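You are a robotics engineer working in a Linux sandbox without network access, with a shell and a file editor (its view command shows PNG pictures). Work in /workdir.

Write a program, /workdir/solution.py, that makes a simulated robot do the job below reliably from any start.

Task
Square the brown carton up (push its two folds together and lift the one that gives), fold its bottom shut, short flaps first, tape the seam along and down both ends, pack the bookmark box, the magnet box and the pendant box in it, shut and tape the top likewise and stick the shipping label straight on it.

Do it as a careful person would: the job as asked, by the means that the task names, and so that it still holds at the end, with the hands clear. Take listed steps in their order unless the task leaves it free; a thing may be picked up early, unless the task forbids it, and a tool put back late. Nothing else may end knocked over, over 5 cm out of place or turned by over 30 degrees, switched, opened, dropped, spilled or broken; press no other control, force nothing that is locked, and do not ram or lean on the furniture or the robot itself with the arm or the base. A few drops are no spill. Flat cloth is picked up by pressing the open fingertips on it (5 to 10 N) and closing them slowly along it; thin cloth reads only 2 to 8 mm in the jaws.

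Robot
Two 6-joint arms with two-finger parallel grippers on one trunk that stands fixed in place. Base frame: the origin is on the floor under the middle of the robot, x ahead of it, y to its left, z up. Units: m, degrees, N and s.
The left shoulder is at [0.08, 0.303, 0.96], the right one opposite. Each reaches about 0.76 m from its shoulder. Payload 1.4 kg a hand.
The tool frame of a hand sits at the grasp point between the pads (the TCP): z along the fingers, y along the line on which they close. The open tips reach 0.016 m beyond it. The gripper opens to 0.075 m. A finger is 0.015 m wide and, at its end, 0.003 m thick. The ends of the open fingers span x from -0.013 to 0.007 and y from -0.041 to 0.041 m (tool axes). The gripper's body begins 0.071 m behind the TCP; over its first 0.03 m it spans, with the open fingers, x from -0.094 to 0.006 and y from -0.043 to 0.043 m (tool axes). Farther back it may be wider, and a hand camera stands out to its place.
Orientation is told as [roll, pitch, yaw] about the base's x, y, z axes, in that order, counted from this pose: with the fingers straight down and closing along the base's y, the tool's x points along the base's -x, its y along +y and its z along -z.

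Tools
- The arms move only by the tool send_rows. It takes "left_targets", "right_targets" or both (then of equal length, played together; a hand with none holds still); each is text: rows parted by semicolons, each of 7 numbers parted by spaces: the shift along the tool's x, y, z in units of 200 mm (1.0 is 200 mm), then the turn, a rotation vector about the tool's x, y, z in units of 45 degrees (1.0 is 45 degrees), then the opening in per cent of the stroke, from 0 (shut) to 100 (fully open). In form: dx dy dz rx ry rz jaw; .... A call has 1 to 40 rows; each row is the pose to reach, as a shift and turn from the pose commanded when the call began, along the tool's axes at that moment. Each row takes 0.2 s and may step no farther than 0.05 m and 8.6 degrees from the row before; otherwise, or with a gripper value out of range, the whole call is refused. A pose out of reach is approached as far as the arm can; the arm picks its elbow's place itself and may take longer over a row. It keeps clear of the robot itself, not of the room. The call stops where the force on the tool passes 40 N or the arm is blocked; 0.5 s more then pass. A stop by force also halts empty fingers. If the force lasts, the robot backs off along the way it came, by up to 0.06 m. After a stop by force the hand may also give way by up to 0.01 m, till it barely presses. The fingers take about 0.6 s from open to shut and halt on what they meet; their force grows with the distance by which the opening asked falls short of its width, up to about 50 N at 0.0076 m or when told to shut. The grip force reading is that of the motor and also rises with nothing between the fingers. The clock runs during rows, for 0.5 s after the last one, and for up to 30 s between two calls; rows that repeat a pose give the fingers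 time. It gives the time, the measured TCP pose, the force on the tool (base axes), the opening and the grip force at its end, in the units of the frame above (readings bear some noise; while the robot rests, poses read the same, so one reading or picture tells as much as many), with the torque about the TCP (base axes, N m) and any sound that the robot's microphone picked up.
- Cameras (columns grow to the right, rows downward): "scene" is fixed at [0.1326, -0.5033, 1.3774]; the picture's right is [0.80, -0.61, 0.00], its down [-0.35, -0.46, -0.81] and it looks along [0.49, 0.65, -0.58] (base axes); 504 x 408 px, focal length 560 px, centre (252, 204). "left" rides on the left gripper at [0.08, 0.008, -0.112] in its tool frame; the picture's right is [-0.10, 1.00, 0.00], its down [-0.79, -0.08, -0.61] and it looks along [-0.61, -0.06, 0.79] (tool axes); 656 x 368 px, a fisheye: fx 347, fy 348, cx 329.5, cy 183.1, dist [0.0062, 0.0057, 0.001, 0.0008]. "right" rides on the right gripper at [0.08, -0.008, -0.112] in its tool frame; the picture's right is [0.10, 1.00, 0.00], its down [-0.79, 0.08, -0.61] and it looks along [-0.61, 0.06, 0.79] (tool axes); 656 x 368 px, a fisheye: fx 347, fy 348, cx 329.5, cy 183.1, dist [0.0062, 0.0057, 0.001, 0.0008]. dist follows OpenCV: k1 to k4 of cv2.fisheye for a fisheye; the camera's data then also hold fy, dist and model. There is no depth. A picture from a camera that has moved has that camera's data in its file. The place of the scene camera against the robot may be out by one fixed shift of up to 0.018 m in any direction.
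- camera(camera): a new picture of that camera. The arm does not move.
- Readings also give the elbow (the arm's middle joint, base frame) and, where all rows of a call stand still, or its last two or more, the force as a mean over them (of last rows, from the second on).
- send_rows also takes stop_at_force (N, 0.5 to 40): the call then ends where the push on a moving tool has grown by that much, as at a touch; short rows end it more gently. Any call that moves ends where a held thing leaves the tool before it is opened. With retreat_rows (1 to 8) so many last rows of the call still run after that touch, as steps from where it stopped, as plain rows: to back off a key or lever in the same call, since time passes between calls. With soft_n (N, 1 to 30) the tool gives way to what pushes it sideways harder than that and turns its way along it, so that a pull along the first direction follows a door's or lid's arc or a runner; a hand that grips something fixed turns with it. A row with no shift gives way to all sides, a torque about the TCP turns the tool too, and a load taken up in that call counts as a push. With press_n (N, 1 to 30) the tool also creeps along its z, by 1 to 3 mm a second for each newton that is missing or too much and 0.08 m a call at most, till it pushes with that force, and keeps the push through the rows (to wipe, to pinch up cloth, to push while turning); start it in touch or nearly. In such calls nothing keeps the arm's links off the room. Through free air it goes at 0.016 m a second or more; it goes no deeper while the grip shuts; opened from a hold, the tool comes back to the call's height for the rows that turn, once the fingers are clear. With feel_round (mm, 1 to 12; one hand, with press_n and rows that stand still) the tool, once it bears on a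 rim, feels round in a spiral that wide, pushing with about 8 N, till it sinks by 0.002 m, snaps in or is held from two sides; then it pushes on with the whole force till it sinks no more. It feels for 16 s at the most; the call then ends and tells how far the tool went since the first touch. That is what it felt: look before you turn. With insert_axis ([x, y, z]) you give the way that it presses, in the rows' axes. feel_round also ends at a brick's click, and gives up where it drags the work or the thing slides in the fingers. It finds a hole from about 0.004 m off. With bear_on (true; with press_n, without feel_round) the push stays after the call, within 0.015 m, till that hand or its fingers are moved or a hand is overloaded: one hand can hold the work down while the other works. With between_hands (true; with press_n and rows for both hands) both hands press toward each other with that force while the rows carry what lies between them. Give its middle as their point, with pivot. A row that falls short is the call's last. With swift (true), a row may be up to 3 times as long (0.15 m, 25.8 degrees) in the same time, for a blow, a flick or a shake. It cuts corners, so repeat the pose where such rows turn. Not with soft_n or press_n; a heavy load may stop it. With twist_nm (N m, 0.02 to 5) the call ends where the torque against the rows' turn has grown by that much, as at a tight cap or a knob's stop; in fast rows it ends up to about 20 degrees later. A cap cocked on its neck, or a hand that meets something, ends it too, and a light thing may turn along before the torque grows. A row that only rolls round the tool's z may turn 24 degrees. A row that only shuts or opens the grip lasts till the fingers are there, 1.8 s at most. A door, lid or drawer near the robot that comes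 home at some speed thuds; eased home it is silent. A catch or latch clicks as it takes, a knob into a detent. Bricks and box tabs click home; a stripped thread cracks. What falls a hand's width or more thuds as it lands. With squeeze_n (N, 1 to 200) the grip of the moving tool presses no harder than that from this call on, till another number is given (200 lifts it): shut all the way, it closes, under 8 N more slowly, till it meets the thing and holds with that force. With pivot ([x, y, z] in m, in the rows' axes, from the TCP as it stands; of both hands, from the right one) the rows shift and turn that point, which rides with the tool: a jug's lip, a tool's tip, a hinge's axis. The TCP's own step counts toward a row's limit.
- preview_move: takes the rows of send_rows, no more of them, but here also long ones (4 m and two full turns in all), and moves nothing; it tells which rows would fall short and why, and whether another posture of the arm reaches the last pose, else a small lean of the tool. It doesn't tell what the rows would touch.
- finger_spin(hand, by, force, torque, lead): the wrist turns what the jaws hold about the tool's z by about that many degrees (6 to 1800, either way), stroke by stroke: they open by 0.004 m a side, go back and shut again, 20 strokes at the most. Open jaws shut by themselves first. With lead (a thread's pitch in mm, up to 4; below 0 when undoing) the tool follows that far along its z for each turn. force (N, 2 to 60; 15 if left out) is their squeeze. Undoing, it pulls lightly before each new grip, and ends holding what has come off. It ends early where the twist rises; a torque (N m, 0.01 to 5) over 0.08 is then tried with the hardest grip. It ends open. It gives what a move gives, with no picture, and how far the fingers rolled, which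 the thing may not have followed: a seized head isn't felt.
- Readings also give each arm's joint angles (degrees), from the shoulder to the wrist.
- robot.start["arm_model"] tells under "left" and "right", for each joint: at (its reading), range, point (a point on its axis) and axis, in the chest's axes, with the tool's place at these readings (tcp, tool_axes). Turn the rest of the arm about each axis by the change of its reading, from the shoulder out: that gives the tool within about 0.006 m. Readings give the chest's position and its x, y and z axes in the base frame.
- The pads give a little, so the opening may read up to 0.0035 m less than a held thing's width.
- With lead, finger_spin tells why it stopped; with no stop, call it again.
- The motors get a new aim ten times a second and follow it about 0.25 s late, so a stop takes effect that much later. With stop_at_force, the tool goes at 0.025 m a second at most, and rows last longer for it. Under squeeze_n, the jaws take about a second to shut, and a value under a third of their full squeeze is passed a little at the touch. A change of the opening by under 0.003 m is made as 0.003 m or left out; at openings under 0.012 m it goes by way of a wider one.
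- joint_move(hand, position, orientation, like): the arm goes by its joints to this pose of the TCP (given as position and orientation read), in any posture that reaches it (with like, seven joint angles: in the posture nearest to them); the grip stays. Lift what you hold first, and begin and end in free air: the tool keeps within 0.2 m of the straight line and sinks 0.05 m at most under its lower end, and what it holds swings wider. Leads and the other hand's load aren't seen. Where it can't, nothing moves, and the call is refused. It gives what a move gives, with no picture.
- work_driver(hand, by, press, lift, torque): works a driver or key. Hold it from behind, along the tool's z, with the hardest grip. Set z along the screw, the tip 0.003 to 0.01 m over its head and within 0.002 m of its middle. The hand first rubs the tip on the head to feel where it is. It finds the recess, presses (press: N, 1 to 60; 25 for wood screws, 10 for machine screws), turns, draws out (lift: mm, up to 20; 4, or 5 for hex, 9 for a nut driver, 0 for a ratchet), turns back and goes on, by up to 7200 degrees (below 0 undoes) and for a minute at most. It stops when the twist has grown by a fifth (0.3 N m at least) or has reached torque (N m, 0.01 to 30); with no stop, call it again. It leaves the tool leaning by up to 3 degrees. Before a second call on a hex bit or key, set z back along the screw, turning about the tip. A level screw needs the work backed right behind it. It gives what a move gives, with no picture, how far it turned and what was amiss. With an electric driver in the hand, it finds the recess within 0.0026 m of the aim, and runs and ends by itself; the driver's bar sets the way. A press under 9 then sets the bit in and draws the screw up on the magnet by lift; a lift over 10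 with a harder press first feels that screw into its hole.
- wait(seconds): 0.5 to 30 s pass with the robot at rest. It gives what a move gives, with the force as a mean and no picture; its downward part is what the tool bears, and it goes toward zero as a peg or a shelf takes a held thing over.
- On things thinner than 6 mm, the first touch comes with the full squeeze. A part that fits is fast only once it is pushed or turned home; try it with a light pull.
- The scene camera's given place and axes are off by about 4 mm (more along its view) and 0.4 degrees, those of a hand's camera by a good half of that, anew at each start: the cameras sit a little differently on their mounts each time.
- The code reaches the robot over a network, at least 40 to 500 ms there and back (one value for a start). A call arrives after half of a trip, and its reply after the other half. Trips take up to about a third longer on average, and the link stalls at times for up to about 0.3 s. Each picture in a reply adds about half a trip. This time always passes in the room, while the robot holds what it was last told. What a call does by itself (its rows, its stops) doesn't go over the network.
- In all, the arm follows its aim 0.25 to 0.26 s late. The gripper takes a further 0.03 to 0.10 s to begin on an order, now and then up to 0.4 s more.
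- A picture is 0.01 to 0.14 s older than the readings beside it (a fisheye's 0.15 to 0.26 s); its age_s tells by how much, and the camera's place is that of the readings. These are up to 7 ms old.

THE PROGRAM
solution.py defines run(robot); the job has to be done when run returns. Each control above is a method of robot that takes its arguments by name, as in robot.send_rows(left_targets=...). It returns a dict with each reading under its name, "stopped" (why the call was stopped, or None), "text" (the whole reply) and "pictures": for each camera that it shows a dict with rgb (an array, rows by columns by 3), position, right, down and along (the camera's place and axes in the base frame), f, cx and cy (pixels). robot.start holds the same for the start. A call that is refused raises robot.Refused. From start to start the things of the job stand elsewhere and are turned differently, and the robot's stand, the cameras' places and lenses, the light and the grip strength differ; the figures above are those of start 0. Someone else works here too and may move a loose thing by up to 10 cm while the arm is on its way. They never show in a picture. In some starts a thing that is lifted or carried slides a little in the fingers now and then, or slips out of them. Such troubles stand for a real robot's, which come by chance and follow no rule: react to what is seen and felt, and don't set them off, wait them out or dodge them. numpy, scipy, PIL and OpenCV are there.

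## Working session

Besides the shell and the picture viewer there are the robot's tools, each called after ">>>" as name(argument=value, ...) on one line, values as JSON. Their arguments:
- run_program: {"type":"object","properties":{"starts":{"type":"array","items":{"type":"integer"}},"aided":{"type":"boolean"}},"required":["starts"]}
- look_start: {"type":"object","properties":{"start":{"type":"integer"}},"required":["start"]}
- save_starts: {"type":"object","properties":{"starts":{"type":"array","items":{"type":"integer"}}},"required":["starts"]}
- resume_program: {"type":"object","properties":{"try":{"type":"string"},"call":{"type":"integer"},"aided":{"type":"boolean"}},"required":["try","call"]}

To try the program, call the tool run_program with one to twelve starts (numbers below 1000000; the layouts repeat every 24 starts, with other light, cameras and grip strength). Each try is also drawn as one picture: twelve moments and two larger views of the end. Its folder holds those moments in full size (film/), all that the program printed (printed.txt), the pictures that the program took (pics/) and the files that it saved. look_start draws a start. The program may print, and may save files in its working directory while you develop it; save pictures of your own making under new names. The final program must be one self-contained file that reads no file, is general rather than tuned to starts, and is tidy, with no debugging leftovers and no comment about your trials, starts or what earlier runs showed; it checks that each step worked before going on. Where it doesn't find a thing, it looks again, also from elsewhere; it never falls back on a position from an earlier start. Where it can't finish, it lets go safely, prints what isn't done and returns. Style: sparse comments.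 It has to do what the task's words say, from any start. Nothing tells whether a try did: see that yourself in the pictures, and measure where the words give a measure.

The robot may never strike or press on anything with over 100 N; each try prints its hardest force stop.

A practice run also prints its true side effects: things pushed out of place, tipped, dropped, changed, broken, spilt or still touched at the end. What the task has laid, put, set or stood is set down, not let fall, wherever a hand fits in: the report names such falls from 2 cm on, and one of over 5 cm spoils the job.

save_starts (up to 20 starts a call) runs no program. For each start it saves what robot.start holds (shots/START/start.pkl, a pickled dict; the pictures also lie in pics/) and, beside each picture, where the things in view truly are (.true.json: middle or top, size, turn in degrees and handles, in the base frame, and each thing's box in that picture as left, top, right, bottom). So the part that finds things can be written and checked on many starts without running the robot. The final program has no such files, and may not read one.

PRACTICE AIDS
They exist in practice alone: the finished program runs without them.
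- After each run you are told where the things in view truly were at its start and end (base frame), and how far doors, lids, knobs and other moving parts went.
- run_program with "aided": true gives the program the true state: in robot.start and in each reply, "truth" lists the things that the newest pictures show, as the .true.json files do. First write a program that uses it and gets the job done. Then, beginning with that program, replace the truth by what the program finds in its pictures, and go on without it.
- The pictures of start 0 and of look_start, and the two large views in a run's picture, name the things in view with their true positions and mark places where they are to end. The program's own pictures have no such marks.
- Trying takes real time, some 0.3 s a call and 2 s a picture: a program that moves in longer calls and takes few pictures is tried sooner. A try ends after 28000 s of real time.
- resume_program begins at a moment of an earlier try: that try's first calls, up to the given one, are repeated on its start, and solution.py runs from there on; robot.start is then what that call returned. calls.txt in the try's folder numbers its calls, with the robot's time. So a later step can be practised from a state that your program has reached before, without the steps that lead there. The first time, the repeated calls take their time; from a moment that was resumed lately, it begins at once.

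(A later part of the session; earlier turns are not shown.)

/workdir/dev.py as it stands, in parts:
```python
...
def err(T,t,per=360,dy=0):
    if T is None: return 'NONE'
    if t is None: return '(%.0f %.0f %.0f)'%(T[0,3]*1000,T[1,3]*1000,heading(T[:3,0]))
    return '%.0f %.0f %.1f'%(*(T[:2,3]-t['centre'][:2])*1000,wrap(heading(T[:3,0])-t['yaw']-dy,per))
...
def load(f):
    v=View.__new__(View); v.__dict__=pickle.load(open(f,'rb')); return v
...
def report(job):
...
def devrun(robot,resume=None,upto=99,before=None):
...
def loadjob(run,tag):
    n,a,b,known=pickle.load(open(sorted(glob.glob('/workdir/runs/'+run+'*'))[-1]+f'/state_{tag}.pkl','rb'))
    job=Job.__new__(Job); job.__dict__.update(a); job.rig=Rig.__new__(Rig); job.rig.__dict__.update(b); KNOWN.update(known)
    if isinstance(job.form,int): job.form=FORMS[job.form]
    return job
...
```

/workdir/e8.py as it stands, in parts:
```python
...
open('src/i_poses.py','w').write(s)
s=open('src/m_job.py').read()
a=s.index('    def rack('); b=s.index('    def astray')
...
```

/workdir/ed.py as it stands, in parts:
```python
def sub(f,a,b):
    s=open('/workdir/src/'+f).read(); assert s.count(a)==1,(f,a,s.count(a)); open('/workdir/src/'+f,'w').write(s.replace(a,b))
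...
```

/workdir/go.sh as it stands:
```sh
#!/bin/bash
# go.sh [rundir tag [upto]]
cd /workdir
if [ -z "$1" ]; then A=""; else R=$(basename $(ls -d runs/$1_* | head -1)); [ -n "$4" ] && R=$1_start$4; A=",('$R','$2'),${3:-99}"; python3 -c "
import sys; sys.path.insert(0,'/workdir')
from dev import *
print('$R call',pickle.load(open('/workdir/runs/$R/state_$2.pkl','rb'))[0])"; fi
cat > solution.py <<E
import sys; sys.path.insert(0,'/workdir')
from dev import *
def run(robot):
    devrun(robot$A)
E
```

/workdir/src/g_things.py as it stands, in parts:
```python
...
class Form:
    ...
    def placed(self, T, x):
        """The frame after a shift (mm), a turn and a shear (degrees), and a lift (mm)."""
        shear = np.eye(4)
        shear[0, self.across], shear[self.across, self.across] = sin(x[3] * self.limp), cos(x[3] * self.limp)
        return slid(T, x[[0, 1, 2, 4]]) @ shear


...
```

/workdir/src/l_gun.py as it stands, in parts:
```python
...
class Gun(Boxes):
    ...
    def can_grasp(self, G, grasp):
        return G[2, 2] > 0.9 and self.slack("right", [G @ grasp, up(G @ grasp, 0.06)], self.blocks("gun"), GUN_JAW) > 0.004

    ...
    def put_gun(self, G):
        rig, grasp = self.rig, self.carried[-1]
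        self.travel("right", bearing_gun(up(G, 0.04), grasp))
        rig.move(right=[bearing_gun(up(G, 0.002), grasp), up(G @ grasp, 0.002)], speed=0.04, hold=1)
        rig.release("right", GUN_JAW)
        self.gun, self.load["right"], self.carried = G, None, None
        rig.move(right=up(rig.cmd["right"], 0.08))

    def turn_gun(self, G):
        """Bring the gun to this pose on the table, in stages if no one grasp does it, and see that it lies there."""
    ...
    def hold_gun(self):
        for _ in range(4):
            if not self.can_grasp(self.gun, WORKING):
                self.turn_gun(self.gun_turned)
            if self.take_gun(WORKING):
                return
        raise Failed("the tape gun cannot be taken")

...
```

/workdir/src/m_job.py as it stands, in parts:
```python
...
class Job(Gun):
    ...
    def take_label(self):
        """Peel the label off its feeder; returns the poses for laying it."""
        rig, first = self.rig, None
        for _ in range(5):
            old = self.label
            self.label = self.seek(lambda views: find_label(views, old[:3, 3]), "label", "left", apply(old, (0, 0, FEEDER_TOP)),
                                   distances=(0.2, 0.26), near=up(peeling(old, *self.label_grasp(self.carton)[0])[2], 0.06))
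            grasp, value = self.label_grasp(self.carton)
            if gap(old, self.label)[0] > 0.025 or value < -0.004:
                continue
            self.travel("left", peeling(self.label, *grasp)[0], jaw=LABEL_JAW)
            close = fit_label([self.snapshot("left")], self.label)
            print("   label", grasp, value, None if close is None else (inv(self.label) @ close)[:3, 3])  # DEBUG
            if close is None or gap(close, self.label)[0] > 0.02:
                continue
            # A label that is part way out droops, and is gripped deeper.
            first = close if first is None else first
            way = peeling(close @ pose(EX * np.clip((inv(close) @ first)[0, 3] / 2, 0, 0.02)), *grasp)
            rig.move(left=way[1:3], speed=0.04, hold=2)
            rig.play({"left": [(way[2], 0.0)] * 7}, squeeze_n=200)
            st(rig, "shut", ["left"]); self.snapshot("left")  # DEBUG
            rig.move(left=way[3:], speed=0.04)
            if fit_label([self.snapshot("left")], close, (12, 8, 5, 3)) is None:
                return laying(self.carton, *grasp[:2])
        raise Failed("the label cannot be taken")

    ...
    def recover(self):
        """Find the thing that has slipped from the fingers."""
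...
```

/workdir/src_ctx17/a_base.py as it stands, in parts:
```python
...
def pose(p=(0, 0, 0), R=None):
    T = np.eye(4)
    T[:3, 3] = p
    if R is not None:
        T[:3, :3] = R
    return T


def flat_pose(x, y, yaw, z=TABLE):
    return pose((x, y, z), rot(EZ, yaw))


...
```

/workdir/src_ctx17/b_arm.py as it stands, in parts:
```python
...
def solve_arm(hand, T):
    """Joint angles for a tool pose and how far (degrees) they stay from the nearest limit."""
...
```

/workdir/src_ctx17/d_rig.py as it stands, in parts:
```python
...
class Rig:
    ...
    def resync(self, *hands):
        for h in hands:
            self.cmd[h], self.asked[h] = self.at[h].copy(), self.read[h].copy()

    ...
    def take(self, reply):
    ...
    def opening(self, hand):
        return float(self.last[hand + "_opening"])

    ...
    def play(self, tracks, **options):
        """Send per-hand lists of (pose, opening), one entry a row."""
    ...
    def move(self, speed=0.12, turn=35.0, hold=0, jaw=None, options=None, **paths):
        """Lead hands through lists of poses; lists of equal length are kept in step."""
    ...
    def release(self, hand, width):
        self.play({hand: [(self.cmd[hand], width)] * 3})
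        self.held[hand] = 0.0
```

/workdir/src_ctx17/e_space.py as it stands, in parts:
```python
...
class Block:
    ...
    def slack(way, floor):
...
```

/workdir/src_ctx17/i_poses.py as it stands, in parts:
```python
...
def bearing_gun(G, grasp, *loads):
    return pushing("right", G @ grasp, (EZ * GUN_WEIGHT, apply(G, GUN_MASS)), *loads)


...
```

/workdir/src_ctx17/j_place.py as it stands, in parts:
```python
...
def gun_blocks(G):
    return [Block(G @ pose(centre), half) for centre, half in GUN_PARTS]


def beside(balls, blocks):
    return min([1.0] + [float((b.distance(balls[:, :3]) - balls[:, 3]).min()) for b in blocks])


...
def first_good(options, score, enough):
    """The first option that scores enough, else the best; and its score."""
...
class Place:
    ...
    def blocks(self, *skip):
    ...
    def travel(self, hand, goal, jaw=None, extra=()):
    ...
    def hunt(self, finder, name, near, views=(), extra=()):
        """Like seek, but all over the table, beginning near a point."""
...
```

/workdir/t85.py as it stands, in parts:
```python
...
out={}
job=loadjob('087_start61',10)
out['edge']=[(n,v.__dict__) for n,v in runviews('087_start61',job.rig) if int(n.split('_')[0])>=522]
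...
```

View /workdir/v/m.png

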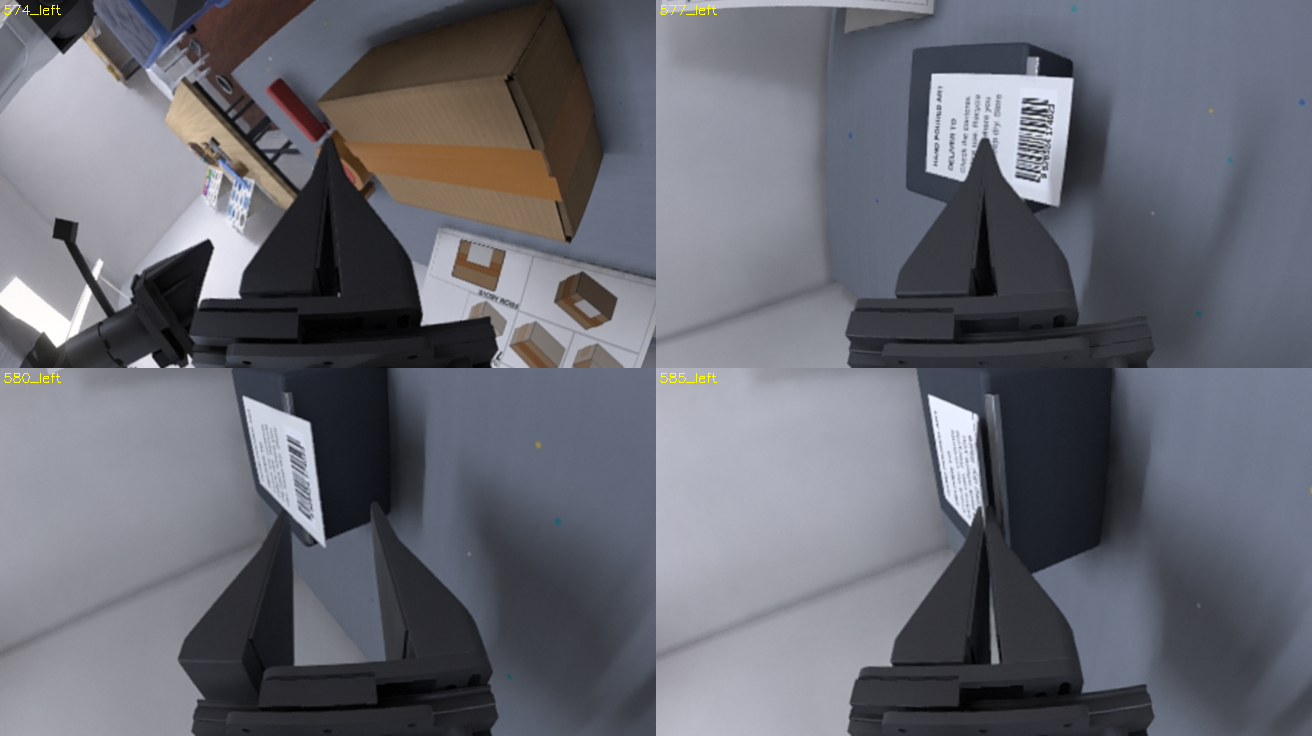

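```bash
cd /workdir && for r in 065_start35 072_start35 072_start45 072_start58 087_start59; do grep -h -o "force on the tool passed[^']*" runs/$r/texts.txt | head -1 | cut -c1-200; done; python3 - <<'E'
from ed import *
sub('m_job.py','''            rig.play({"left": [(way[2], 0.0)] * 7}, squeeze_n=200)''','''            rig.play({"left": [(way[2], max(0.0, LABEL_JAW - 0.004 * k)) for k in range(1, 14)]}, squeeze_n=200)''')
E
./go.sh 087 12 14 59
```

```text
force on the tool passed its limit at 50 N (the readings are from after the stop); the commanded pose is now the measured one
force on the tool passed its limit at 47 N (the readings are from after the stop); the commanded pose is now the measured one
force on the tool passed its limit at 48 N (the readings are from after the stop); the commanded pose is now the measured one
force on the tool passed its limit at 43 N (the readings are from after the stop); the commanded pose is now the measured one
force on the tool passed its limit at 48 N (the readings are from after the stop); the commanded pose is now the measured one
087_start59 call 537
```

>>> resume_program(try="087_start59", call=537, aided=true)

```text
start 59: the program ran to its end; ended at 1099 s after 33 calls; force stops 0; side effects: none; picture: runs/089_start59/film.png
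truly, at the start (base frame, m): brown carton middle [0.435, -0.055, 0.742], turned -90.0 degrees; bookmark box middle [0.45, 0.175, 0.751], turned -93.0 degrees; brown carton inside top [0.39, -0.055, 0.818], turned -90.0 degrees; magnet box middle [0.344, 0.24, 0.755], turned 9.0 degrees; pendant box middle [0.613, -0.103, 0.757], turned 92.0 degrees; shipping label middle [0.585, 0.16, 0.815], turned -90.0 degrees; brown carton front bottom flap middle [0.346, -0.055, 0.742], turned to 0.0 degrees (shut 90.0, open 0.0); brown carton back bottom flap middle [0.346, -0.205, 0.751], turned to 0.0 degrees (shut 90.0, open 0.0); brown carton left bottom flap middle [0.35, -0.02, 0.748], turned to 0.0 degrees (shut 90.0, open 0.0); brown carton right bottom flap middle [0.35, -0.24, 0.744], turned to -0.0 degrees (shut 90.0, open 0.0); brown carton back wall middle [0.435, -0.205, 0.751], turned to 178.0 degrees (shut 90.0, open 0.0); brown carton left wall middle [0.435, -0.02, 0.748], turned to 2.0 degrees (shut 90.0, open 0.0); brown carton right wall middle [0.435, -0.24, 0.744], turned to 2.0 degrees (shut 90.0, open 0.0); brown carton front top flap middle [0.524, -0.055, 0.742], turned to 0.0 degrees (shut 90.0, open 0.0); brown carton back top flap middle [0.524, -0.205, 0.751], turned to 0.0 degrees (shut 90.0, open 0.0); brown carton left top flap middle [0.52, -0.02, 0.748], turned to 0.0 degrees (shut 90.0, open 0.0)
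truly, at the end (base frame, m): brown carton middle [0.512, -0.132, 0.792], turned -92.0 degrees; shipping label middle [0.406, -0.136, 0.845], turned 179.0 degrees; brown carton right top flap middle [0.432, -0.205, 0.839], turned to 90.0 degrees (shut 90.0, open 0.0); brown carton back top flap middle [0.397, -0.132, 0.843], turned to 90.3 degrees (shut 90.0, open 0.0); brown carton right wall middle [0.431, -0.243, 0.792], turned to 88.2 degrees (shut 90.0, open 0.0); brown carton front top flap middle [0.474, -0.13, 0.843], turned to 90.2 degrees (shut 90.0, open 0.0); brown carton back wall middle [0.359, -0.131, 0.792], turned to 91.8 degrees (shut 90.0, open 0.0); brown carton left top flap middle [0.439, -0.058, 0.839], turned to 90.0 degrees (shut 90.0, open 0.0); red tape gun middle [0.485, -0.465, 0.769], turned 2.0 degrees; brown carton left wall middle [0.439, -0.02, 0.792], turned to 88.2 degrees (shut 90.0, open 0.0); label feeder middle [0.611, 0.16, 0.777], turned -90.0 degrees
truly, parts that move: brown carton front bottom flap turns from 90 (shut) to 0 (open) degrees: 0 at the start, 0 to 90.3 on the way, 90 at the end; brown carton back bottom flap turns from 90 (shut) to 0 (open) degrees: 0 at the start, 0 to 90.3 on the way, 90 at the end; brown carton left bottom flap turns from 90 (shut) to 0 (open) degrees: 0 at the start, 0 to 140.8 on the way, 89.7 at the end; brown carton right bottom flap turns from 90 (shut) to 0 (open) degrees: -0 at the start, -0 to 141.6 on the way, 89.7 at the end; brown carton back wall turns from 90 (shut) to 0 (open) degrees: 178 at the start, 45 to 178 on the way, 91.8 at the end; brown carton left wall turns from 90 (shut) to 0 (open) degrees: 2 at the start, 2 to 135 on the way, 88.2 at the end; brown carton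 right wall turns from 90 (shut) to 0 (open) degrees: 2 at the start, 2 to 135 on the way, 88.2 at the end; brown carton front top flap turns from 90 (shut) to 0 (open) degrees: 0 at the start, -0.3 to 90.3 on the way, 90.2 at the end
```

```bash
cd /workdir && cat > solution.py <<'E'
import sys; sys.path.insert(0,'/workdir')
from dev import *
def run(robot):
    def before(job):
        rig=job.rig; rig.take(robot.start); rig.resync(*HANDS)
        job.carried=("right","gun",job.gun,WORKING); job.gun=None
        job.recover(); job.turn_gun(job.gun_turned); report(job)
    devrun(robot,('087_start61','10'),0,before=before)
E
(python3 dry.py > dry.txt 2>&1 &) ; echo started
```

```text
started
```

>>> resume_program(try="087_start61", call=480, aided=true)

```text
start 61: the program ran to its end; ended at 940 s after 10 calls; force stops 0; side effects: order gun is still touched; picture: runs/090_start61/film.png
truly, at the start (base frame, m): brown carton middle [0.418, -0.168, 0.742], turned -98.0 degrees; bookmark box middle [0.469, 0.026, 0.751], turned 7.0 degrees; brown carton inside top [0.374, -0.162, 0.818], turned -98.0 degrees; magnet box middle [0.397, 0.139, 0.755], turned 37.0 degrees; pendant box middle [0.674, -0.015, 0.757], turned -102.0 degrees; shipping label middle [0.595, 0.138, 0.815], turned -93.0 degrees; brown carton left bottom flap middle [0.339, -0.122, 0.748], turned to 0.0 degrees (shut 90.0, open 0.0); brown carton front bottom flap middle [0.33, -0.156, 0.742], turned to 0.0 degrees (shut 90.0, open 0.0); brown carton left wall middle [0.423, -0.133, 0.748], turned to 2.0 degrees (shut 90.0, open 0.0); brown carton back bottom flap middle [0.31, -0.305, 0.751], turned to 0.0 degrees (shut 90.0, open 0.0); brown carton back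 wall middle [0.398, -0.317, 0.751], turned to 178.0 degrees (shut 90.0, open 0.0); brown carton right bottom flap middle [0.309, -0.34, 0.744], turned to -0.0 degrees (shut 90.0, open 0.0); brown carton left top flap middle [0.507, -0.145, 0.748], turned to 0.0 degrees (shut 90.0, open 0.0); brown carton front top flap middle [0.506, -0.18, 0.742], turned to 0.0 degrees (shut 90.0, open 0.0); brown carton right wall middle [0.393, -0.352, 0.744], turned to 2.0 degrees (shut 90.0, open 0.0); label feeder middle [0.621, 0.136, 0.777], turned -93.0 degrees
truly, at the end (base frame, m): brown carton middle [0.509, -0.076, 0.792], turned -122.0 degrees; brown carton inside top [0.444, -0.036, 0.748], turned -122.0 degrees; shipping label middle [0.595, 0.138, 0.815], turned -93.0 degrees; red tape gun middle [0.512, -0.286, 0.893], turned 62.0 degrees; brown carton right wall middle [0.383, -0.132, 0.792], turned to 88.4 degrees (shut 90.0, open 0.0); brown carton right top flap middle [0.403, -0.099, 0.84], turned to 88.1 degrees (shut 90.0, open 0.0); brown carton front top flap middle [0.484, -0.061, 0.868], turned to 49.6 degrees (shut 90.0, open 0.0); brown carton back top flap middle [0.4, -0.013, 0.869], turned to 47.5 degrees (shut 90.0, open 0.0); brown carton left top flap middle [0.483, 0.025, 0.84], turned to 88.2 degrees (shut 90.0, open 0.0); brown carton left wall middle [0.502, 0.058, 0.792], turned to 88.4 degrees (shut 90.0, open 0.0); leaflet middle [0.849, -0.204, 0.873], turned -89.0 degrees; brown carton back wall middle [0.377, 0.002, 0.792], turned to 91.6 degrees (shut 90.0, open 0.0); label feeder middle [0.621, 0.136, 0.777], turned -93.0 degrees
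truly, parts that move: brown carton left bottom flap turns from 90 (shut) to 0 (open) degrees: 0 at the start, 0 to 89.7 on the way, 89.7 at the end; brown carton front bottom flap turns from 90 (shut) to 0 (open) degrees: 0 at the start, 0 to 0 on the way, 0 at the end; brown carton left wall turns from 90 (shut) to 0 (open) degrees: 2 at the start, 2 to 88.4 on the way, 88.4 at the end; brown carton back bottom flap turns from 90 (shut) to 0 (open) degrees: 0 at the start, 0 to 0 on the way, 0 at the end; brown carton back wall turns from 90 (shut) to 0 (open) degrees: 178 at the start, 91.6 to 178 on the way, 91.6 at the end; brown carton right bottom flap turns from 90 (shut) to 0 (open) degrees: -0 at the start, -0 to -0 on the way, -0 at the end; brown carton left top flap turns from 90 (shut) to 0 (open) degrees: 0 at the start, 0 to 88.2 on the way, 88.2 at the end; brown carton front top flap turns from 90 (shut) to 0 (open) degrees: 0 at the start, 0 to 49.6 on the way, 49.6 at the end
```

```bash
cd /workdir && cut -c1-150 runs/090_start61/log.txt | head -20
```

```text
  travel off right None [0.016 5.551] [ 0.009 -0.011  0.006]
      gun NONE (424 -224 10) [1. 0.] [2562. 2473.] [0.92 0.44]
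      gun NONE (375 -213 157) [1. 0.] [2231. 1479.] [0.82 0.45]
   tipping (1, 'right', 0, 35, 1) -0.03246257925290256
Traceback (most recent call last):
  File "/workdir/dev.py", line 90, in devrun
  File "solution.py", line 7, in before
  File "/workdir/src/l_gun.py", line 73, in turn_gun
  File "/workdir/src/l_gun.py", line 160, in tip_gun
dev.Failed: the tape gun stands out of reach
[#477 938s] END | l p=[0.365 0.275 1.035] e=[-2. -3.  0.] F=[0.1 0.2 0.1] o=0.0 | r p=[ 0.496 -0.329  0.874] e=[3. 0. 1.] F=[ 0.6 -0.2 -3.6] o=21.8
   carton true-in-frame [-115.    8.   52.] yaw -28.4 z-axis [-0.85  0.53  0.  ] kb=90 kt=48 fb=90 ft=50 lb=90 lt=88 lW=88 rb=90 rt=88 |  gun -137 73 
```

>>> resume_program(try="087_start61", call=485, aided=true)

```text
start 61: the program ran to its end; ended at 986 s after 34 calls; force stops 0; side effects: order gun is still touched; picture: runs/091_start61/film.png
truly, at the start (base frame, m): brown carton middle [0.418, -0.168, 0.742], turned -98.0 degrees; bookmark box middle [0.469, 0.026, 0.751], turned 7.0 degrees; brown carton inside top [0.374, -0.162, 0.818], turned -98.0 degrees; magnet box middle [0.397, 0.139, 0.755], turned 37.0 degrees; pendant box middle [0.674, -0.015, 0.757], turned -102.0 degrees; shipping label middle [0.595, 0.138, 0.815], turned -93.0 degrees; brown carton left bottom flap middle [0.339, -0.122, 0.748], turned to 0.0 degrees (shut 90.0, open 0.0); brown carton front bottom flap middle [0.33, -0.156, 0.742], turned to 0.0 degrees (shut 90.0, open 0.0); brown carton left wall middle [0.423, -0.133, 0.748], turned to 2.0 degrees (shut 90.0, open 0.0); brown carton back bottom flap middle [0.31, -0.305, 0.751], turned to 0.0 degrees (shut 90.0, open 0.0); brown carton back wall middle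 [0.398, -0.317, 0.751], turned to 178.0 degrees (shut 90.0, open 0.0); brown carton right bottom flap middle [0.309, -0.34, 0.744], turned to -0.0 degrees (shut 90.0, open 0.0); brown carton left top flap middle [0.507, -0.145, 0.748], turned to 0.0 degrees (shut 90.0, open 0.0); brown carton front top flap middle [0.506, -0.18, 0.742], turned to 0.0 degrees (shut 90.0, open 0.0); brown carton right wall middle [0.393, -0.352, 0.744], turned to 2.0 degrees (shut 90.0, open 0.0); label feeder middle [0.621, 0.136, 0.777], turned -93.0 degrees
truly, at the end (base frame, m): brown carton middle [0.462, -0.01, 0.792], turned -138.0 degrees; brown carton inside top [0.411, 0.048, 0.748], turned -138.0 degrees; shipping label middle [0.595, 0.138, 0.815], turned -93.0 degrees; red tape gun middle [0.502, -0.129, 0.945], turned 140.0 degrees; brown carton front top flap middle [0.445, 0.01, 0.87], turned to 44.2 degrees (shut 90.0, open 0.0); brown carton back top flap middle [0.376, 0.082, 0.869], turned to 46.2 degrees (shut 90.0, open 0.0); brown carton right top flap middle [0.354, -0.002, 0.84], turned to 88.0 degrees (shut 90.0, open 0.0); brown carton left top flap middle [0.466, 0.095, 0.841], turned to 87.9 degrees (shut 90.0, open 0.0); brown carton back wall middle [0.358, 0.103, 0.792], turned to 91.6 degrees (shut 90.0, open 0.0); brown carton right wall middle [0.326, -0.028, 0.792], turned to 88.4 degrees (shut 90.0, open 0.0); brown carton left wall middle [0.494, 0.121, 0.792], turned to 88.4 degrees (shut 90.0, open 0.0); leaflet middle [0.849, -0.204, 0.873], turned -89.0 degrees; label feeder middle [0.621, 0.136, 0.777], turned -93.0 degrees
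truly, parts that move: brown carton left bottom flap turns from 90 (shut) to 0 (open) degrees: 0 at the start, 0 to 89.7 on the way, 89.7 at the end; brown carton front bottom flap turns from 90 (shut) to 0 (open) degrees: 0 at the start, 0 to 0 on the way, 0 at the end; brown carton left wall turns from 90 (shut) to 0 (open) degrees: 2 at the start, 2 to 88.4 on the way, 88.4 at the end; brown carton back bottom flap turns from 90 (shut) to 0 (open) degrees: 0 at the start, 0 to 90.1 on the way, 90.1 at the end; brown carton back wall turns from 90 (shut) to 0 (open) degrees: 178 at the start, 91.6 to 178 on the way, 91.6 at the end; brown carton right bottom flap turns from 90 (shut) to 0 (open) degrees: -0 at the start, -0 to 89.7 on the way, 89.7 at the end; brown carton left top flap turns from 90 (shut) to 0 (open) degrees: 0 at the start, 0 to 88.2 on the way, 87.9 at the end; brown carton front top flap turns from 90 (shut) to 0 (open) degrees: 0 at the start, 0 to 50.4 on the way, 44.2 at the end
```

```bash
cd /workdir && cut -c1-150 runs/091_start61/log.txt | head -20; cut -c1-150 dry.txt
```

```text
  travel off left None [0.006 0.373] [-0.001  0.004  0.005]
  travel off right None [0.021 6.496] [ 0.02   0.006 -0.002]
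  travel off right None [0.019 5.009] [ 0.017  0.006 -0.002]
      gun NONE (268 -440 -173) [0. 1.] [2868. 1400.] [0.66 0.92]
  travel off right None [0.007 1.274] [-0.001  0.001 -0.006]
      gun NONE (442 -321 10) [0. 1.] [1572.  252.] [1. 0.]
      gun NONE (517 -327 26) [-0.9  0. ] [1146.   25.] [0.96 0.  ]
  travel off right None [0.008 2.863] [-0.007  0.003 -0.002]
      gun NONE (219 -769 90) [1. 0.] [  81. 2287.] [0.75 0.7 ]
      gun NONE (596 -405 14) [-0.9  0. ] [812.   0.] [0.95 0.  ]
  travel off right None [0.028 8.799] [-0.023 -0.015 -0.006]
      gun NONE (606 -289 38) [0. 1.] [1527.  284.] [0.98 0.  ]
      gun NONE (200 -685 106) [ 0. -1.] [317. 717.] [0.7  0.91]
  travel off right None [0.023 6.621] [ 0.012  0.015 -0.012]
      gun NONE (481 -689 -145) [0. 1.] [2288. 1260.] [0.75 0.93]
      gun NONE (200 -685 106) [ 0. -1.] [317. 717.] [0.7  0.91]
  travel off right None [0.011 2.299] [ 0.001  0.002 -0.01 ]
      gun NONE (319 -17 88) [0. 1.] [942. 266.] [0.99 0.  ]
      gun NONE (200 -685 106) [ 0. -1.] [317. 717.] [0.7  0.91]
  travel off right None [0.01  1.621] [-0.009 -0.003 -0.003]
 0 cpu 36 sim 825 calls 328 ok D (472 -80 -84)  (-1, 0, 30, 0) 0.047794988257395574 [0. 0. 0.]
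 1 cpu 34 sim 816 calls 326 ok D (392 -141 -84)  (-1, 0, 30, 0) 0.04118249462127426 [0. 0. 0.]
 2 cpu 42 sim 831 calls 338 ok D (389 -149 -88)  (-1, 0, 30, 0) 0.04764526796661771 [0. 0. 0.]
 3 cpu 45 sim 858 calls 340 ok D (397 -84 -89)  (1, -24, 30, 0) 0.01863613091510604 [0. 0. 0.]
 4 cpu 34 sim 831 calls 336 ok D (467 -149 -102)  (-1, 0, 30, 0) 0.01412744834996738 [0. 0. 0.]
 5 cpu 37 sim 850 calls 343 ok D (459 -128 -99) slid 58 14  (-1, 0, 30, 0) 0.047794988257395574 [0. 0. 0.]
 6 cpu 32 sim 815 calls 326 ok D (486 -110 -78)  (-1, 0, 30, 8) 0.018131566434756878 [0. 0. 0.]
 7 cpu 35 sim 824 calls 326 ok D (501 -120 -65)  (-1, 0, 30, 0) 0.03477327325768743 [0. 0. 0.]
 8 cpu 40 sim 838 calls 338 ok D (411 -150 -76)  (1, 0, 30, 0) 0.014514113844022632 [0. 0. 0.]
 9 cpu 38 sim 833 calls 336 ok D (531 -217 -93)  (-1, 0, 30, 0) 0.030686985184966428 [0. 0. 0.]
10 cpu 39 sim 828 calls 337 ok D (503 -151 -81)  (-1, -12, 30, 0) 0.022902527695137682 [0. 0. 0.]
11 cpu 34 sim 813 calls 324 ok D (435 -125 -90)  (-1, 0, 30, 0) 0.03547578922172511 [0. 0. 0.]
12 cpu 33 sim 810 calls 326 ok D (435 -115 -90)  (-1, 0, 30, 0) 0.04608377947051304 [0. 0. 0.]
13 cpu 34 sim 835 calls 334 ok D (411 -218 -98)  (-1, 0, 30, 0) 0.03796557720889851 [0. 0. 0.]
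14 cpu 30 sim 813 calls 324 ok D (388 -163 -96)  (-1, 0, 30, 0) 0.04763748204272899 [0. 0. 0.]
```

```bash
cd /workdir && cat > solution.py <<'E'
import sys; sys.path.insert(0,'/workdir')
from dev import *
def run(robot):
    def before(job):
        rig=job.rig; rig.take(robot.start); rig.resync(*HANDS)
        if rig.opening('right')>0.01: return print('still held')
        job.gun=None; rig.jaw={h:0.0 for h in HANDS}
        job.gun=job.hunt(find_gun,'tape gun',vec(0.5,-0.48,TABLE)); job.turn_gun(job.gun_turned); report(job)
    devrun(robot,('087_start61','10'),0,before=before)
E
head -3 runs/088_start61/calls.txt; sed -n 484,492p runs/088_start61/calls.txt
```

```text
1 1.8 s send_rows
2 3.5 s send_rows
3 4.7 s wait
484 928.9 s wait
485 929.1 s camera
486 931.5 s send_rows
487 932.7 s wait
488 932.9 s camera
489 937.1 s send_rows
490 938.4 s wait
491 938.6 s camera
492 941.4 s send_rows
```

>>> resume_program(try="088_start61", call=488, aided=true)

```text
start 61: the program ran to its end; ended at 935 s after 0 calls; force stops 0; side effects: order gun is still touched; picture: runs/092_start61/film.png
truly, at the start (base frame, m): brown carton middle [0.418, -0.168, 0.742], turned -98.0 degrees; bookmark box middle [0.469, 0.026, 0.751], turned 7.0 degrees; brown carton inside top [0.374, -0.162, 0.818], turned -98.0 degrees; magnet box middle [0.397, 0.139, 0.755], turned 37.0 degrees; pendant box middle [0.674, -0.015, 0.757], turned -102.0 degrees; shipping label middle [0.595, 0.138, 0.815], turned -93.0 degrees; brown carton left bottom flap middle [0.339, -0.122, 0.748], turned to 0.0 degrees (shut 90.0, open 0.0); brown carton front bottom flap middle [0.33, -0.156, 0.742], turned to 0.0 degrees (shut 90.0, open 0.0); brown carton left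 wall middle [0.423, -0.133, 0.748], turned to 2.0 degrees (shut 90.0, open 0.0); brown carton back bottom flap middle [0.31, -0.305, 0.751], turned to 0.0 degrees (shut 90.0, open 0.0); brown carton back wall middle [0.398, -0.317, 0.751], turned to 178.0 degrees (shut 90.0, open 0.0); brown carton right bottom flap middle [0.309, -0.34, 0.744], turned to -0.0 degrees (shut 90.0, open 0.0); brown carton left top flap middle [0.507, -0.145, 0.748], turned to 0.0 degrees (shut 90.0, open 0.0); brown carton front top flap middle [0.506, -0.18, 0.742], turned to 0.0 degrees (shut 90.0, open 0.0); brown carton right wall middle [0.393, -0.352, 0.744], turned to 2.0 degrees (shut 90.0, open 0.0); label feeder middle [0.621, 0.136, 0.777], turned -93.0 degrees
truly, at the end (base frame, m): brown carton middle [0.516, -0.155, 0.792], turned -94.0 degrees; bookmark box middle [0.49, -0.147, 0.758], turned -94.0 degrees; pendant box middle [0.428, -0.149, 0.794], turned 176.0 degrees; shipping label middle [0.595, 0.138, 0.815], turned -93.0 degrees; red tape gun middle [0.336, -0.396, 0.78], turned 133.0 degrees; brown carton right wall middle [0.431, -0.263, 0.792], turned to 88.4 degrees (shut 90.0, open 0.0); brown carton right bottom flap middle [0.433, -0.225, 0.745], turned to 89.7 degrees (shut 90.0, open 0.0); brown carton right top flap middle [0.433, -0.225, 0.84], turned to 88.1 degrees (shut 90.0, open 0.0); brown carton back wall middle [0.363, -0.148, 0.792], turned to 91.6 degrees (shut 90.0, open 0.0); brown carton back bottom flap middle [0.401, -0.151, 0.742], turned to 90.1 degrees (shut 90.0, open 0.0); brown carton back top flap middle [0.391, -0.15, 0.868], turned to 48.8 degrees (shut 90.0, open 0.0); brown carton front top flap middle [0.487, -0.153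, 0.868], turned to 49.6 degrees (shut 90.0, open 0.0); brown carton left bottom flap middle [0.446, -0.078, 0.745], turned to 89.7 degrees (shut 90.0, open 0.0); brown carton left top flap middle [0.446, -0.078, 0.84], turned to 88.2 degrees (shut 90.0, open 0.0); label feeder middle [0.621, 0.136, 0.777], turned -93.0 degrees; brown carton left wall middle [0.448, -0.04, 0.792], turned to 88.4 degrees (shut 90.0, open 0.0)
truly, parts that move: brown carton left bottom flap turns from 90 (shut) to 0 (open) degrees: 0 at the start, 0 to 89.7 on the way, 89.7 at the end; brown carton front bottom flap turns from 90 (shut) to 0 (open) degrees: 0 at the start, 0 to 0 on the way, 0 at the end; brown carton left wall turns from 90 (shut) to 0 (open) degrees: 2 at the start, 2 to 88.4 on the way, 88.4 at the end; brown carton back bottom flap turns from 90 (shut) to 0 (open) degrees: 0 at the start, 0 to 90.1 on the way, 90.1 at the end; brown carton back wall turns from 90 (shut) to 0 (open) degrees: 178 at the start, 91.6 to 178 on the way, 91.6 at the end; brown carton right bottom flap turns from 90 (shut) to 0 (open) degrees: -0 at the start, -0 to 89.7 on the way, 89.7 at the end; brown carton left top flap turns from 90 (shut) to 0 (open) degrees: 0 at the start, 0 to 88.2 on the way, 88.2 at the end; brown carton front top flap turns from 90 (shut) to 0 (open) degrees: 0 at the start, 0 to 49.6 on the way, 49.6 at the end
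```

```bash
cd /workdir && cut -c1-150 runs/092_start61/log.txt | head -20; cut -c1-110 dry.txt | tail -9
```

```text
still held
11 cpu 34 sim 813 calls 324 ok D (435 -125 -90)  (-1, 0, 30, 0) 0.03547578922172511 [0. 0. 0.]
12 cpu 33 sim 810 calls 326 ok D (435 -115 -90)  (-1, 0, 30, 0) 0.04608377947051304 [0. 0. 0.]
13 cpu 34 sim 835 calls 334 ok D (411 -218 -98)  (-1, 0, 30, 0) 0.03796557720889851 [0. 0. 0.]
14 cpu 30 sim 813 calls 324 ok D (388 -163 -96)  (-1, 0, 30, 0) 0.04763748204272899 [0. 0. 0.]
15 cpu 32 sim 804 calls 314 ok D (415 -174 -74)  (-1, 0, 30, 0) 0.02394081576235118 [0. 0. 0.]
16 cpu 35 sim 851 calls 348 ok D (467 -131 -99) slid 37 12  (-1, 0, 30, 0) 0.0473481889686833 [0. 0. 0.]
17 cpu 37 sim 855 calls 351 ok D (451 -170 -89) slid 58 37  (-1, 0, 30, 0) 0.038907812604658545 [0. 0. 0.]
18 cpu 30 sim 814 calls 326 ok D (460 -147 -74)  (-1, 0, 30, 0) 0.047794988257395574 [0. 0. 0.]
19 cpu 34 sim 863 calls 346 ok D (435 -115 -90)  (-1, 0, 30, 0) 0.04608377947051304 [0. 0. 0.]
```

```bash
cd /workdir && ./go.sh 087 1 1 61 && cat > solution.py <<'E'
import sys; sys.path.insert(0,'/workdir')
from dev import *
def run(robot):
    def before(job):
        for k,s in ((2,1),(3,-1)):
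            job.hold_gun()
            opts=[up(flat_pose(x,y,yaw)@GUN_RESTS[k]@pose((0,0,0),rot(EX,12*s)),0.003) for x in (0.5,0.55,0.6) for y in (-0.45,-0.5) for yaw in range(0,360,15)]
            G,v=first_good(opts,lambda G:min(job.slack('right',[G@WORKING,up(G@WORKING,0.08)],job.blocks('gun'),GUN_JAW),beside(placed(G,GUN_BALLS),job.blocks('gun'))),0.012)
            print('stand',k,err(G,None),v)
            if v<-0.003: job.put_gun(job.gun_turned); continue
            rig=job.rig
            job.travel("right", bearing_gun(up(G, 0.04), WORKING))
            rig.move(right=[bearing_gun(up(G, 0.002), WORKING), G @ WORKING], speed=0.04, hold=1)
            rig.release("right", GUN_JAW); job.gun, job.load["right"], job.carried = G, None, None
            rig.move(right=rig.cmd['right']@pose((0,0,-0.06)),speed=0.05)
            job.turn_gun(job.gun_turned); report(job)
    devrun(robot,('087_start61','1'),0,before=before)
E
```

```text
087_start61 call 102
```

>>> resume_program(try="087_start61", call=102, aided=true)

```text
start 61: the program ran to its end; ended at 357 s after 99 calls; force stops 0; side effects: none; picture: runs/093_start61/film.png
truly, at the start (base frame, m): brown carton middle [0.418, -0.168, 0.742], turned -98.0 degrees; bookmark box middle [0.469, 0.026, 0.751], turned 7.0 degrees; brown carton inside top [0.374, -0.162, 0.818], turned -98.0 degrees; magnet box middle [0.397, 0.139, 0.755], turned 37.0 degrees; pendant box middle [0.674, -0.015, 0.757], turned -102.0 degrees; shipping label middle [0.595, 0.138, 0.815], turned -93.0 degrees; brown carton left bottom flap middle [0.339, -0.122, 0.748], turned to 0.0 degrees (shut 90.0, open 0.0); brown carton front bottom flap middle [0.33, -0.156, 0.742], turned to 0.0 degrees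 (shut 90.0, open 0.0); brown carton left wall middle [0.423, -0.133, 0.748], turned to 2.0 degrees (shut 90.0, open 0.0); brown carton back bottom flap middle [0.31, -0.305, 0.751], turned to 0.0 degrees (shut 90.0, open 0.0); brown carton back wall middle [0.398, -0.317, 0.751], turned to 178.0 degrees (shut 90.0, open 0.0); brown carton right bottom flap middle [0.309, -0.34, 0.744], turned to -0.0 degrees (shut 90.0, open 0.0); brown carton left top flap middle [0.507, -0.145, 0.748], turned to 0.0 degrees (shut 90.0, open 0.0); brown carton front top flap middle [0.506, -0.18, 0.742], turned to 0.0 degrees (shut 90.0, open 0.0); brown carton right wall middle [0.393, -0.352, 0.744], turned to 2.0 degrees (shut 90.0, open 0.0); label feeder middle [0.621, 0.136, 0.777], turned -93.0 degrees
truly, at the end (base frame, m): brown carton middle [0.418, -0.168, 0.742], turned -98.0 degrees; bookmark box middle [0.596, -0.28, 0.751], turned 74.0 degrees; brown carton inside top [0.374, -0.162, 0.818], turned -98.0 degrees; magnet box middle [0.397, 0.139, 0.755], turned 37.0 degrees; pendant box middle [0.674, -0.015, 0.757], turned -102.0 degrees; shipping label middle [0.595, 0.138, 0.815], turned -93.0 degrees; red tape gun middle [0.593, -0.523, 0.769], turned 74.0 degrees; brown carton right top flap middle [0.477, -0.363, 0.744], turned to -0.0 degrees (shut 90.0, open 0.0); brown carton back top flap middle [0.486, -0.329, 0.751], turned to 0.0 degrees (shut 90.0, open 0.0); brown carton right wall middle [0.393, -0.352, 0.744], turned to 2.0 degrees (shut 90.0, open 0.0); brown carton back wall middle [0.398, -0.317, 0.751], turned to 178.0 degrees (shut 90.0, open 0.0); brown carton right bottom flap middle [0.309, -0.34, 0.744], turned to -0.0 degrees (shut 90.0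, open 0.0); brown carton back bottom flap middle [0.31, -0.305, 0.751], turned to 0.0 degrees (shut 90.0, open 0.0); brown carton front top flap middle [0.506, -0.18, 0.742], turned to 0.0 degrees (shut 90.0, open 0.0); brown carton left top flap middle [0.507, -0.145, 0.748], turned to 0.0 degrees (shut 90.0, open 0.0); label feeder middle [0.621, 0.136, 0.777], turned -93.0 degrees
truly, parts that move: brown carton left bottom flap turns from 90 (shut) to 0 (open) degrees: 0 at the start, 0 to 0 on the way, 0 at the end; brown carton front bottom flap turns from 90 (shut) to 0 (open) degrees: 0 at the start, 0 to 0 on the way, 0 at the end; brown carton left wall turns from 90 (shut) to 0 (open) degrees: 2 at the start, 2 to 2 on the way, 2 at the end; brown carton back bottom flap turns from 90 (shut) to 0 (open) degrees: 0 at the start, 0 to 0 on the way, 0 at the end; brown carton back wall turns from 90 (shut) to 0 (open) degrees: 178 at the start, 178 to 178 on the way, 178 at the end; brown carton right bottom flap turns from 90 (shut) to 0 (open) degrees: -0 at the start, -0 to -0 on the way, -0 at the end; brown carton left top flap turns from 90 (shut) to 0 (open) degrees: 0 at the start, 0 to 0 on the way, 0 at the end; brown carton front top flap turns from 90 (shut) to 0 (open) degrees: 0 at the start, 0 to 0 on the way, 0 at the end
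```

```bash
cd /workdir && cut -c1-150 runs/093_start61/log.txt | head -30; cut -c1-110 dry.txt | tail -4
```

```text
stand 2 (575 -464 60) -0.0014077378298250095
OUT OF REACH right [-28.  54. 130. -88.  87. 113.]
  travel off right None [0.035 8.375] [-0.005  0.001 -0.035]
OUT OF REACH right [-29.  50. 130. -87.  87. 113.]
OUT OF REACH right [-28.  54. 130. -88.  87. 113.]
   !#113 {'right hand out of reach, approached as far as the arm can': 'row 7 (row 7: joint 4, 6 at its end (1 is at the shoulder); short by 0.026 m a
  travel off right out of reach [ 0.128 11.24 ] [ 0.002 -0.021  0.126]
OUT OF REACH right [-28.  44. 134. -87.  87. 113.]
OUT OF REACH right [-28.  49. 132. -87.  87. 113.]
OUT OF REACH right [-28.  54. 130. -88.  87. 113.]
   !#115 {'right hand out of reach, approached as far as the arm can': 'row 4 (row 4: joint 4, 6 at its end (1 is at the shoulder); short by 0.013 m a
  travel off right out of reach [ 0.167 11.995] [-0.035  0.021  0.162]
OUT OF REACH right [-28.  54. 130. -88.  87. 113.]
OUT OF REACH right [-28.  55. 130. -89.  87. 113.]
OUT OF REACH right [-28.  57. 129. -90.  87. 113.]
OUT OF REACH right [-28.  59. 128. -91.  87. 113.]
OUT OF REACH right [-28.  61. 127. -92.  87. 113.]
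OUT OF REACH right [-28.  62. 126. -93.  87. 113.]
OUT OF REACH right [-28.  63. 126. -92.  87. 113.]
OUT OF REACH right [-28.  63. 126. -91.  87. 112.]
OUT OF REACH right [-28.  63. 126. -90.  87. 112.]
OUT OF REACH right [-28.  64. 126. -89.  87. 111.]
OUT OF REACH right [-28.  64. 126. -89.  87. 111.]
OUT OF REACH right [-28.  64. 126. -89.  87. 111.]
OUT OF REACH right [-28.  64. 126. -89.  87. 111.]
OUT OF REACH right [-28.  64. 126. -89.  87. 111.]
OUT OF REACH right [-28.  63. 128. -90.  87. 111.]
OUT OF REACH right [-28.  63. 131. -92.  87. 111.]
OUT OF REACH right [-28.  62. 133. -94.  87. 111.]
OUT OF REACH right [-29.  62. 135. -96.  87. 111.]
20 cpu 30 sim 814 calls 328 ok D (482 -113 -90)  (-1, 0, 30, 0) 0.04765108249171143 [0. 0. 0.]
21 cpu 35 sim 834 calls 340 ok D (450 -150 -89) slid 50 28  (-1, 0, 30, 8) 0.01990545162299378 [0. 0. 0.]
22 cpu 1 sim 0 calls 0 FAILED in making room: there is no place to work on the carton make_room choose_station
23 cpu 35 sim 832 calls 336 ok D (475 -189 -85)  (-1, 0, 30, 0) 0.04402335323078875 [0. 0. 0.]
```

```bash
cd /workdir && grep -v "OUT OF\|out of reach" runs/093_start61/log.txt | cut -c1-150 | head -30
```

```text
stand 2 (575 -464 60) -0.0014077378298250095
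  travel off right None [0.035 8.375] [-0.005  0.001 -0.035]
      gun NONE (580 -458 62) [-0.9  0. ] [1983. 3668.] [0.87 0.82]
   tipping (1, 'right', 0, 35, 1) 0.017728602563013243
      gun NONE (764 -570 -42) [ 0. -1.] [276.  35.] [0.44 0.  ]
      gun NONE (626 -408 150) [-0.9  0. ] [325. 360.] [0.92 0.82]
      gun NONE (725 -615 -88) [0. 1.] [883.  16.] [0.71 0.  ]
      gun NONE (682 -533 53) [ 0. -1.] [1304.    0.] [0.93 0.  ]
[#142 259s] drag | l p=[0.367 0.277 1.035] e=[-0. -1.  0.] F=[1.8 0.2 1. ] o=0.0 | r p=[ 0.613 -0.473  0.796] e=[ 15. -10.  19.] F=[0.6 0.6 7.4] o=0.0
[#151 274s] drag | l p=[0.367 0.277 1.035] e=[-0. -1.  0.] F=[ 2.2 -0.5  1.1] o=0.0 | r p=[ 0.593 -0.48   0.801] e=[ 12. -12.  20.] F=[-3.3 -0.2  8.7]
[#160 288s] drag | l p=[0.367 0.277 1.035] e=[-0. -1.  0.] F=[ 1.7 -0.4  0.1] o=0.0 | r p=[ 0.569 -0.457  0.797] e=[ 1. -8. 13.] F=[-4.4  0.   6.4] o=
[#169 303s] drag | l p=[0.367 0.277 1.035] e=[-0. -1.  0.] F=[1.8 0.2 1.4] o=0.0 | r p=[ 0.554 -0.45   0.798] e=[  5. -10.  13.] F=[2.6 0.7 8.4] o=0.0
[#178 320s] drag | l p=[0.367 0.277 1.035] e=[-0. -1.  0.] F=[ 2.2 -0.2  1. ] o=0.0 | r p=[ 0.544 -0.48   0.803] e=[  9. -13.  18.] F=[-0.3 -0.5  9. ]
[#187 336s] drag | l p=[0.367 0.277 1.035] e=[-0. -1.  0.] F=[ 0.5 -0.6  0.7] o=0.0 | r p=[ 0.562 -0.44   0.802] e=[ 12. -12.  17.] F=[ 0.  -0.5 10.5]
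[#196 351s] drag | l p=[0.367 0.277 1.034] e=[-0. -1. -0.] F=[ 1.1 -0.4  1.1] o=0.0 | r p=[ 0.572 -0.477  0.803] e=[  8. -11.  18.] F=[ 0.8  0.5 11.1]
Traceback (most recent call last):
  File "/workdir/dev.py", line 90, in devrun
  File "solution.py", line 16, in before
  File "/workdir/src/l_gun.py", line 83, in turn_gun
dev.Failed: the tape gun cannot be moved
[#200 356s] END | l p=[0.367 0.277 1.035] e=[-0. -1.  0.] F=[ 1.7 -0.3  1.4] o=0.0 | r p=[ 0.484 -0.496  0.862] e=[-1.  0. -3.] F=[ 3.4  0.2 -0.4] o=7
   flat -15 -0 0.9 lW=2 | m -17 -0 0.5 | p -16 1 0.8 | b -11 5 1.0 | gun -17 5 1.2
```

```bash
cd /workdir && cat > t90.py <<'E'
from dev import *
job=loadjob('087_start61',1); print(err(job.gun_home,None),err(job.gun_turned,None))
G0=job.gun_turned
more=[pose((-0.058,-0.018,0.024),aim(EX*sin(a)-EZ*cos(a),s*EX)) for s,a in ((1,20),(1,40),(1,-15),(-1,-15))]
for x,y in ((0.576,-0.518),(0.63,-0.51),(0.5,-0.45),(0.5,-0.6),(0.4,-0.5),(0.65,-0.35)):
    print(x,y,end=': ')
    for yaw in range(-180,180,20):
        G=flat_pose(x,y,yaw)
        print(yaw,''.join(str(i) for i,g in enumerate(GUN_GRASPS+more) if job.can_grasp(G,g)) or '-',end=' | ')
    print()
print([job.can_grasp(G0,g) for g in GUN_GRASPS+more])
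for g in GUN_GRASPS+more: print(round(job.slack('right',[G0@g],gun_blocks(G0)[1:],GUN_JAW),3),end=' ')
G=flat_pose(0.576,-0.518,75)
for g in GUN_GRASPS: print(solve_arm('right',G@g),solve_arm('right',up(G@g,0.06)))
E
python3 t90.py
```

```text
(514 -491 5) (494 -551 40)
0.576 -0.518: -180 - | -160 - | -140 - | -120 - | -100 - | -80 0134 | -60 03 | -40 03 | -20 03 | 0 03 | 20 03 | 40 34 | 60 - | 80 - | 100 - | 120 - | 140 - | 160 - | 
0.63 -0.51: -180 - | -160 - | -140 - | -120 - | -100 - | -80 34 | -60 03 | -40 03 | -20 03 | 0 03 | 20 3 | 40 - | 60 - | 80 - | 100 - | 120 - | 140 - | 160 - | 
0.5 -0.45: -180 6 | -160 6 | -140 6 | -120 - | -100 - | -80 - | -60 - | -40 - | -20 - | 0 - | 20 0237 | 40 0123467 | 60 0123467 | 80 01267 | 100 67 | 120 6 | 140 6 | 160 6 | 
0.5 -0.6: -180 - | -160 - | -140 27 | -120 01267 | -100 012346 | -80 023 | -60 023 | -40 023 | -20 03 | 0 03 | 20 034 | 40 - | 60 - | 80 - | 100 - | 120 - | 140 - | 160 - | 
0.4 -0.5: -180 16 | -160 - | -140 - | -120 - | -100 0123 | -80 0237 | -60 0237 | -40 0237 | -20 0237 | 0 0237 | 20 02347 | 40 0123467 | 60 0123467 | 80 12467 | 100 16 | 120 16 | 140 16 | 160 16 | 
0.65 -0.35: -180 - | -160 - | -140 - | -120 - | -100 - | -80 - | -60 - | -40 - | -20 - | 0 - | 20 03 | 40 3 | 60 - | 80 - | 100 - | 120 - | 140 - | 160 - | 
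[True, True, True, True, True, False, True, False]
0.011 0.021 -0.01 0.02 0.015 -0.007 0.023 -0.026 (array([ -31.108,   84.339,   16.017,   87.016,   66.044, -107.674]), -48.474526657844365) (array([ -31.108,   78.573,   16.017,   92.781,   66.044, -107.674]), -52.364822138169245)
(array([-31.255,  84.505,  16.017,  79.478,  90.   ,  73.745]), -43.86970480220844) (array([-31.255,  78.646,  16.017,  85.337,  90.   ,  73.745]), -47.698154151617345)
(array([-24.029,  84.375,  16.017,  79.608,  90.   , -99.029]), -35.561898978063965) (array([-24.029,  78.348,  16.017,  85.635,  90.   , -99.029]), -39.50203761282086)
(array([ -34.975,   86.006,   16.017,   93.972,   52.834, -115.383]), -60.01101815317024) (array([ -34.975,   80.429,   16.017,   99.549,   52.834, -115.383]), -62.98395645467693)
```

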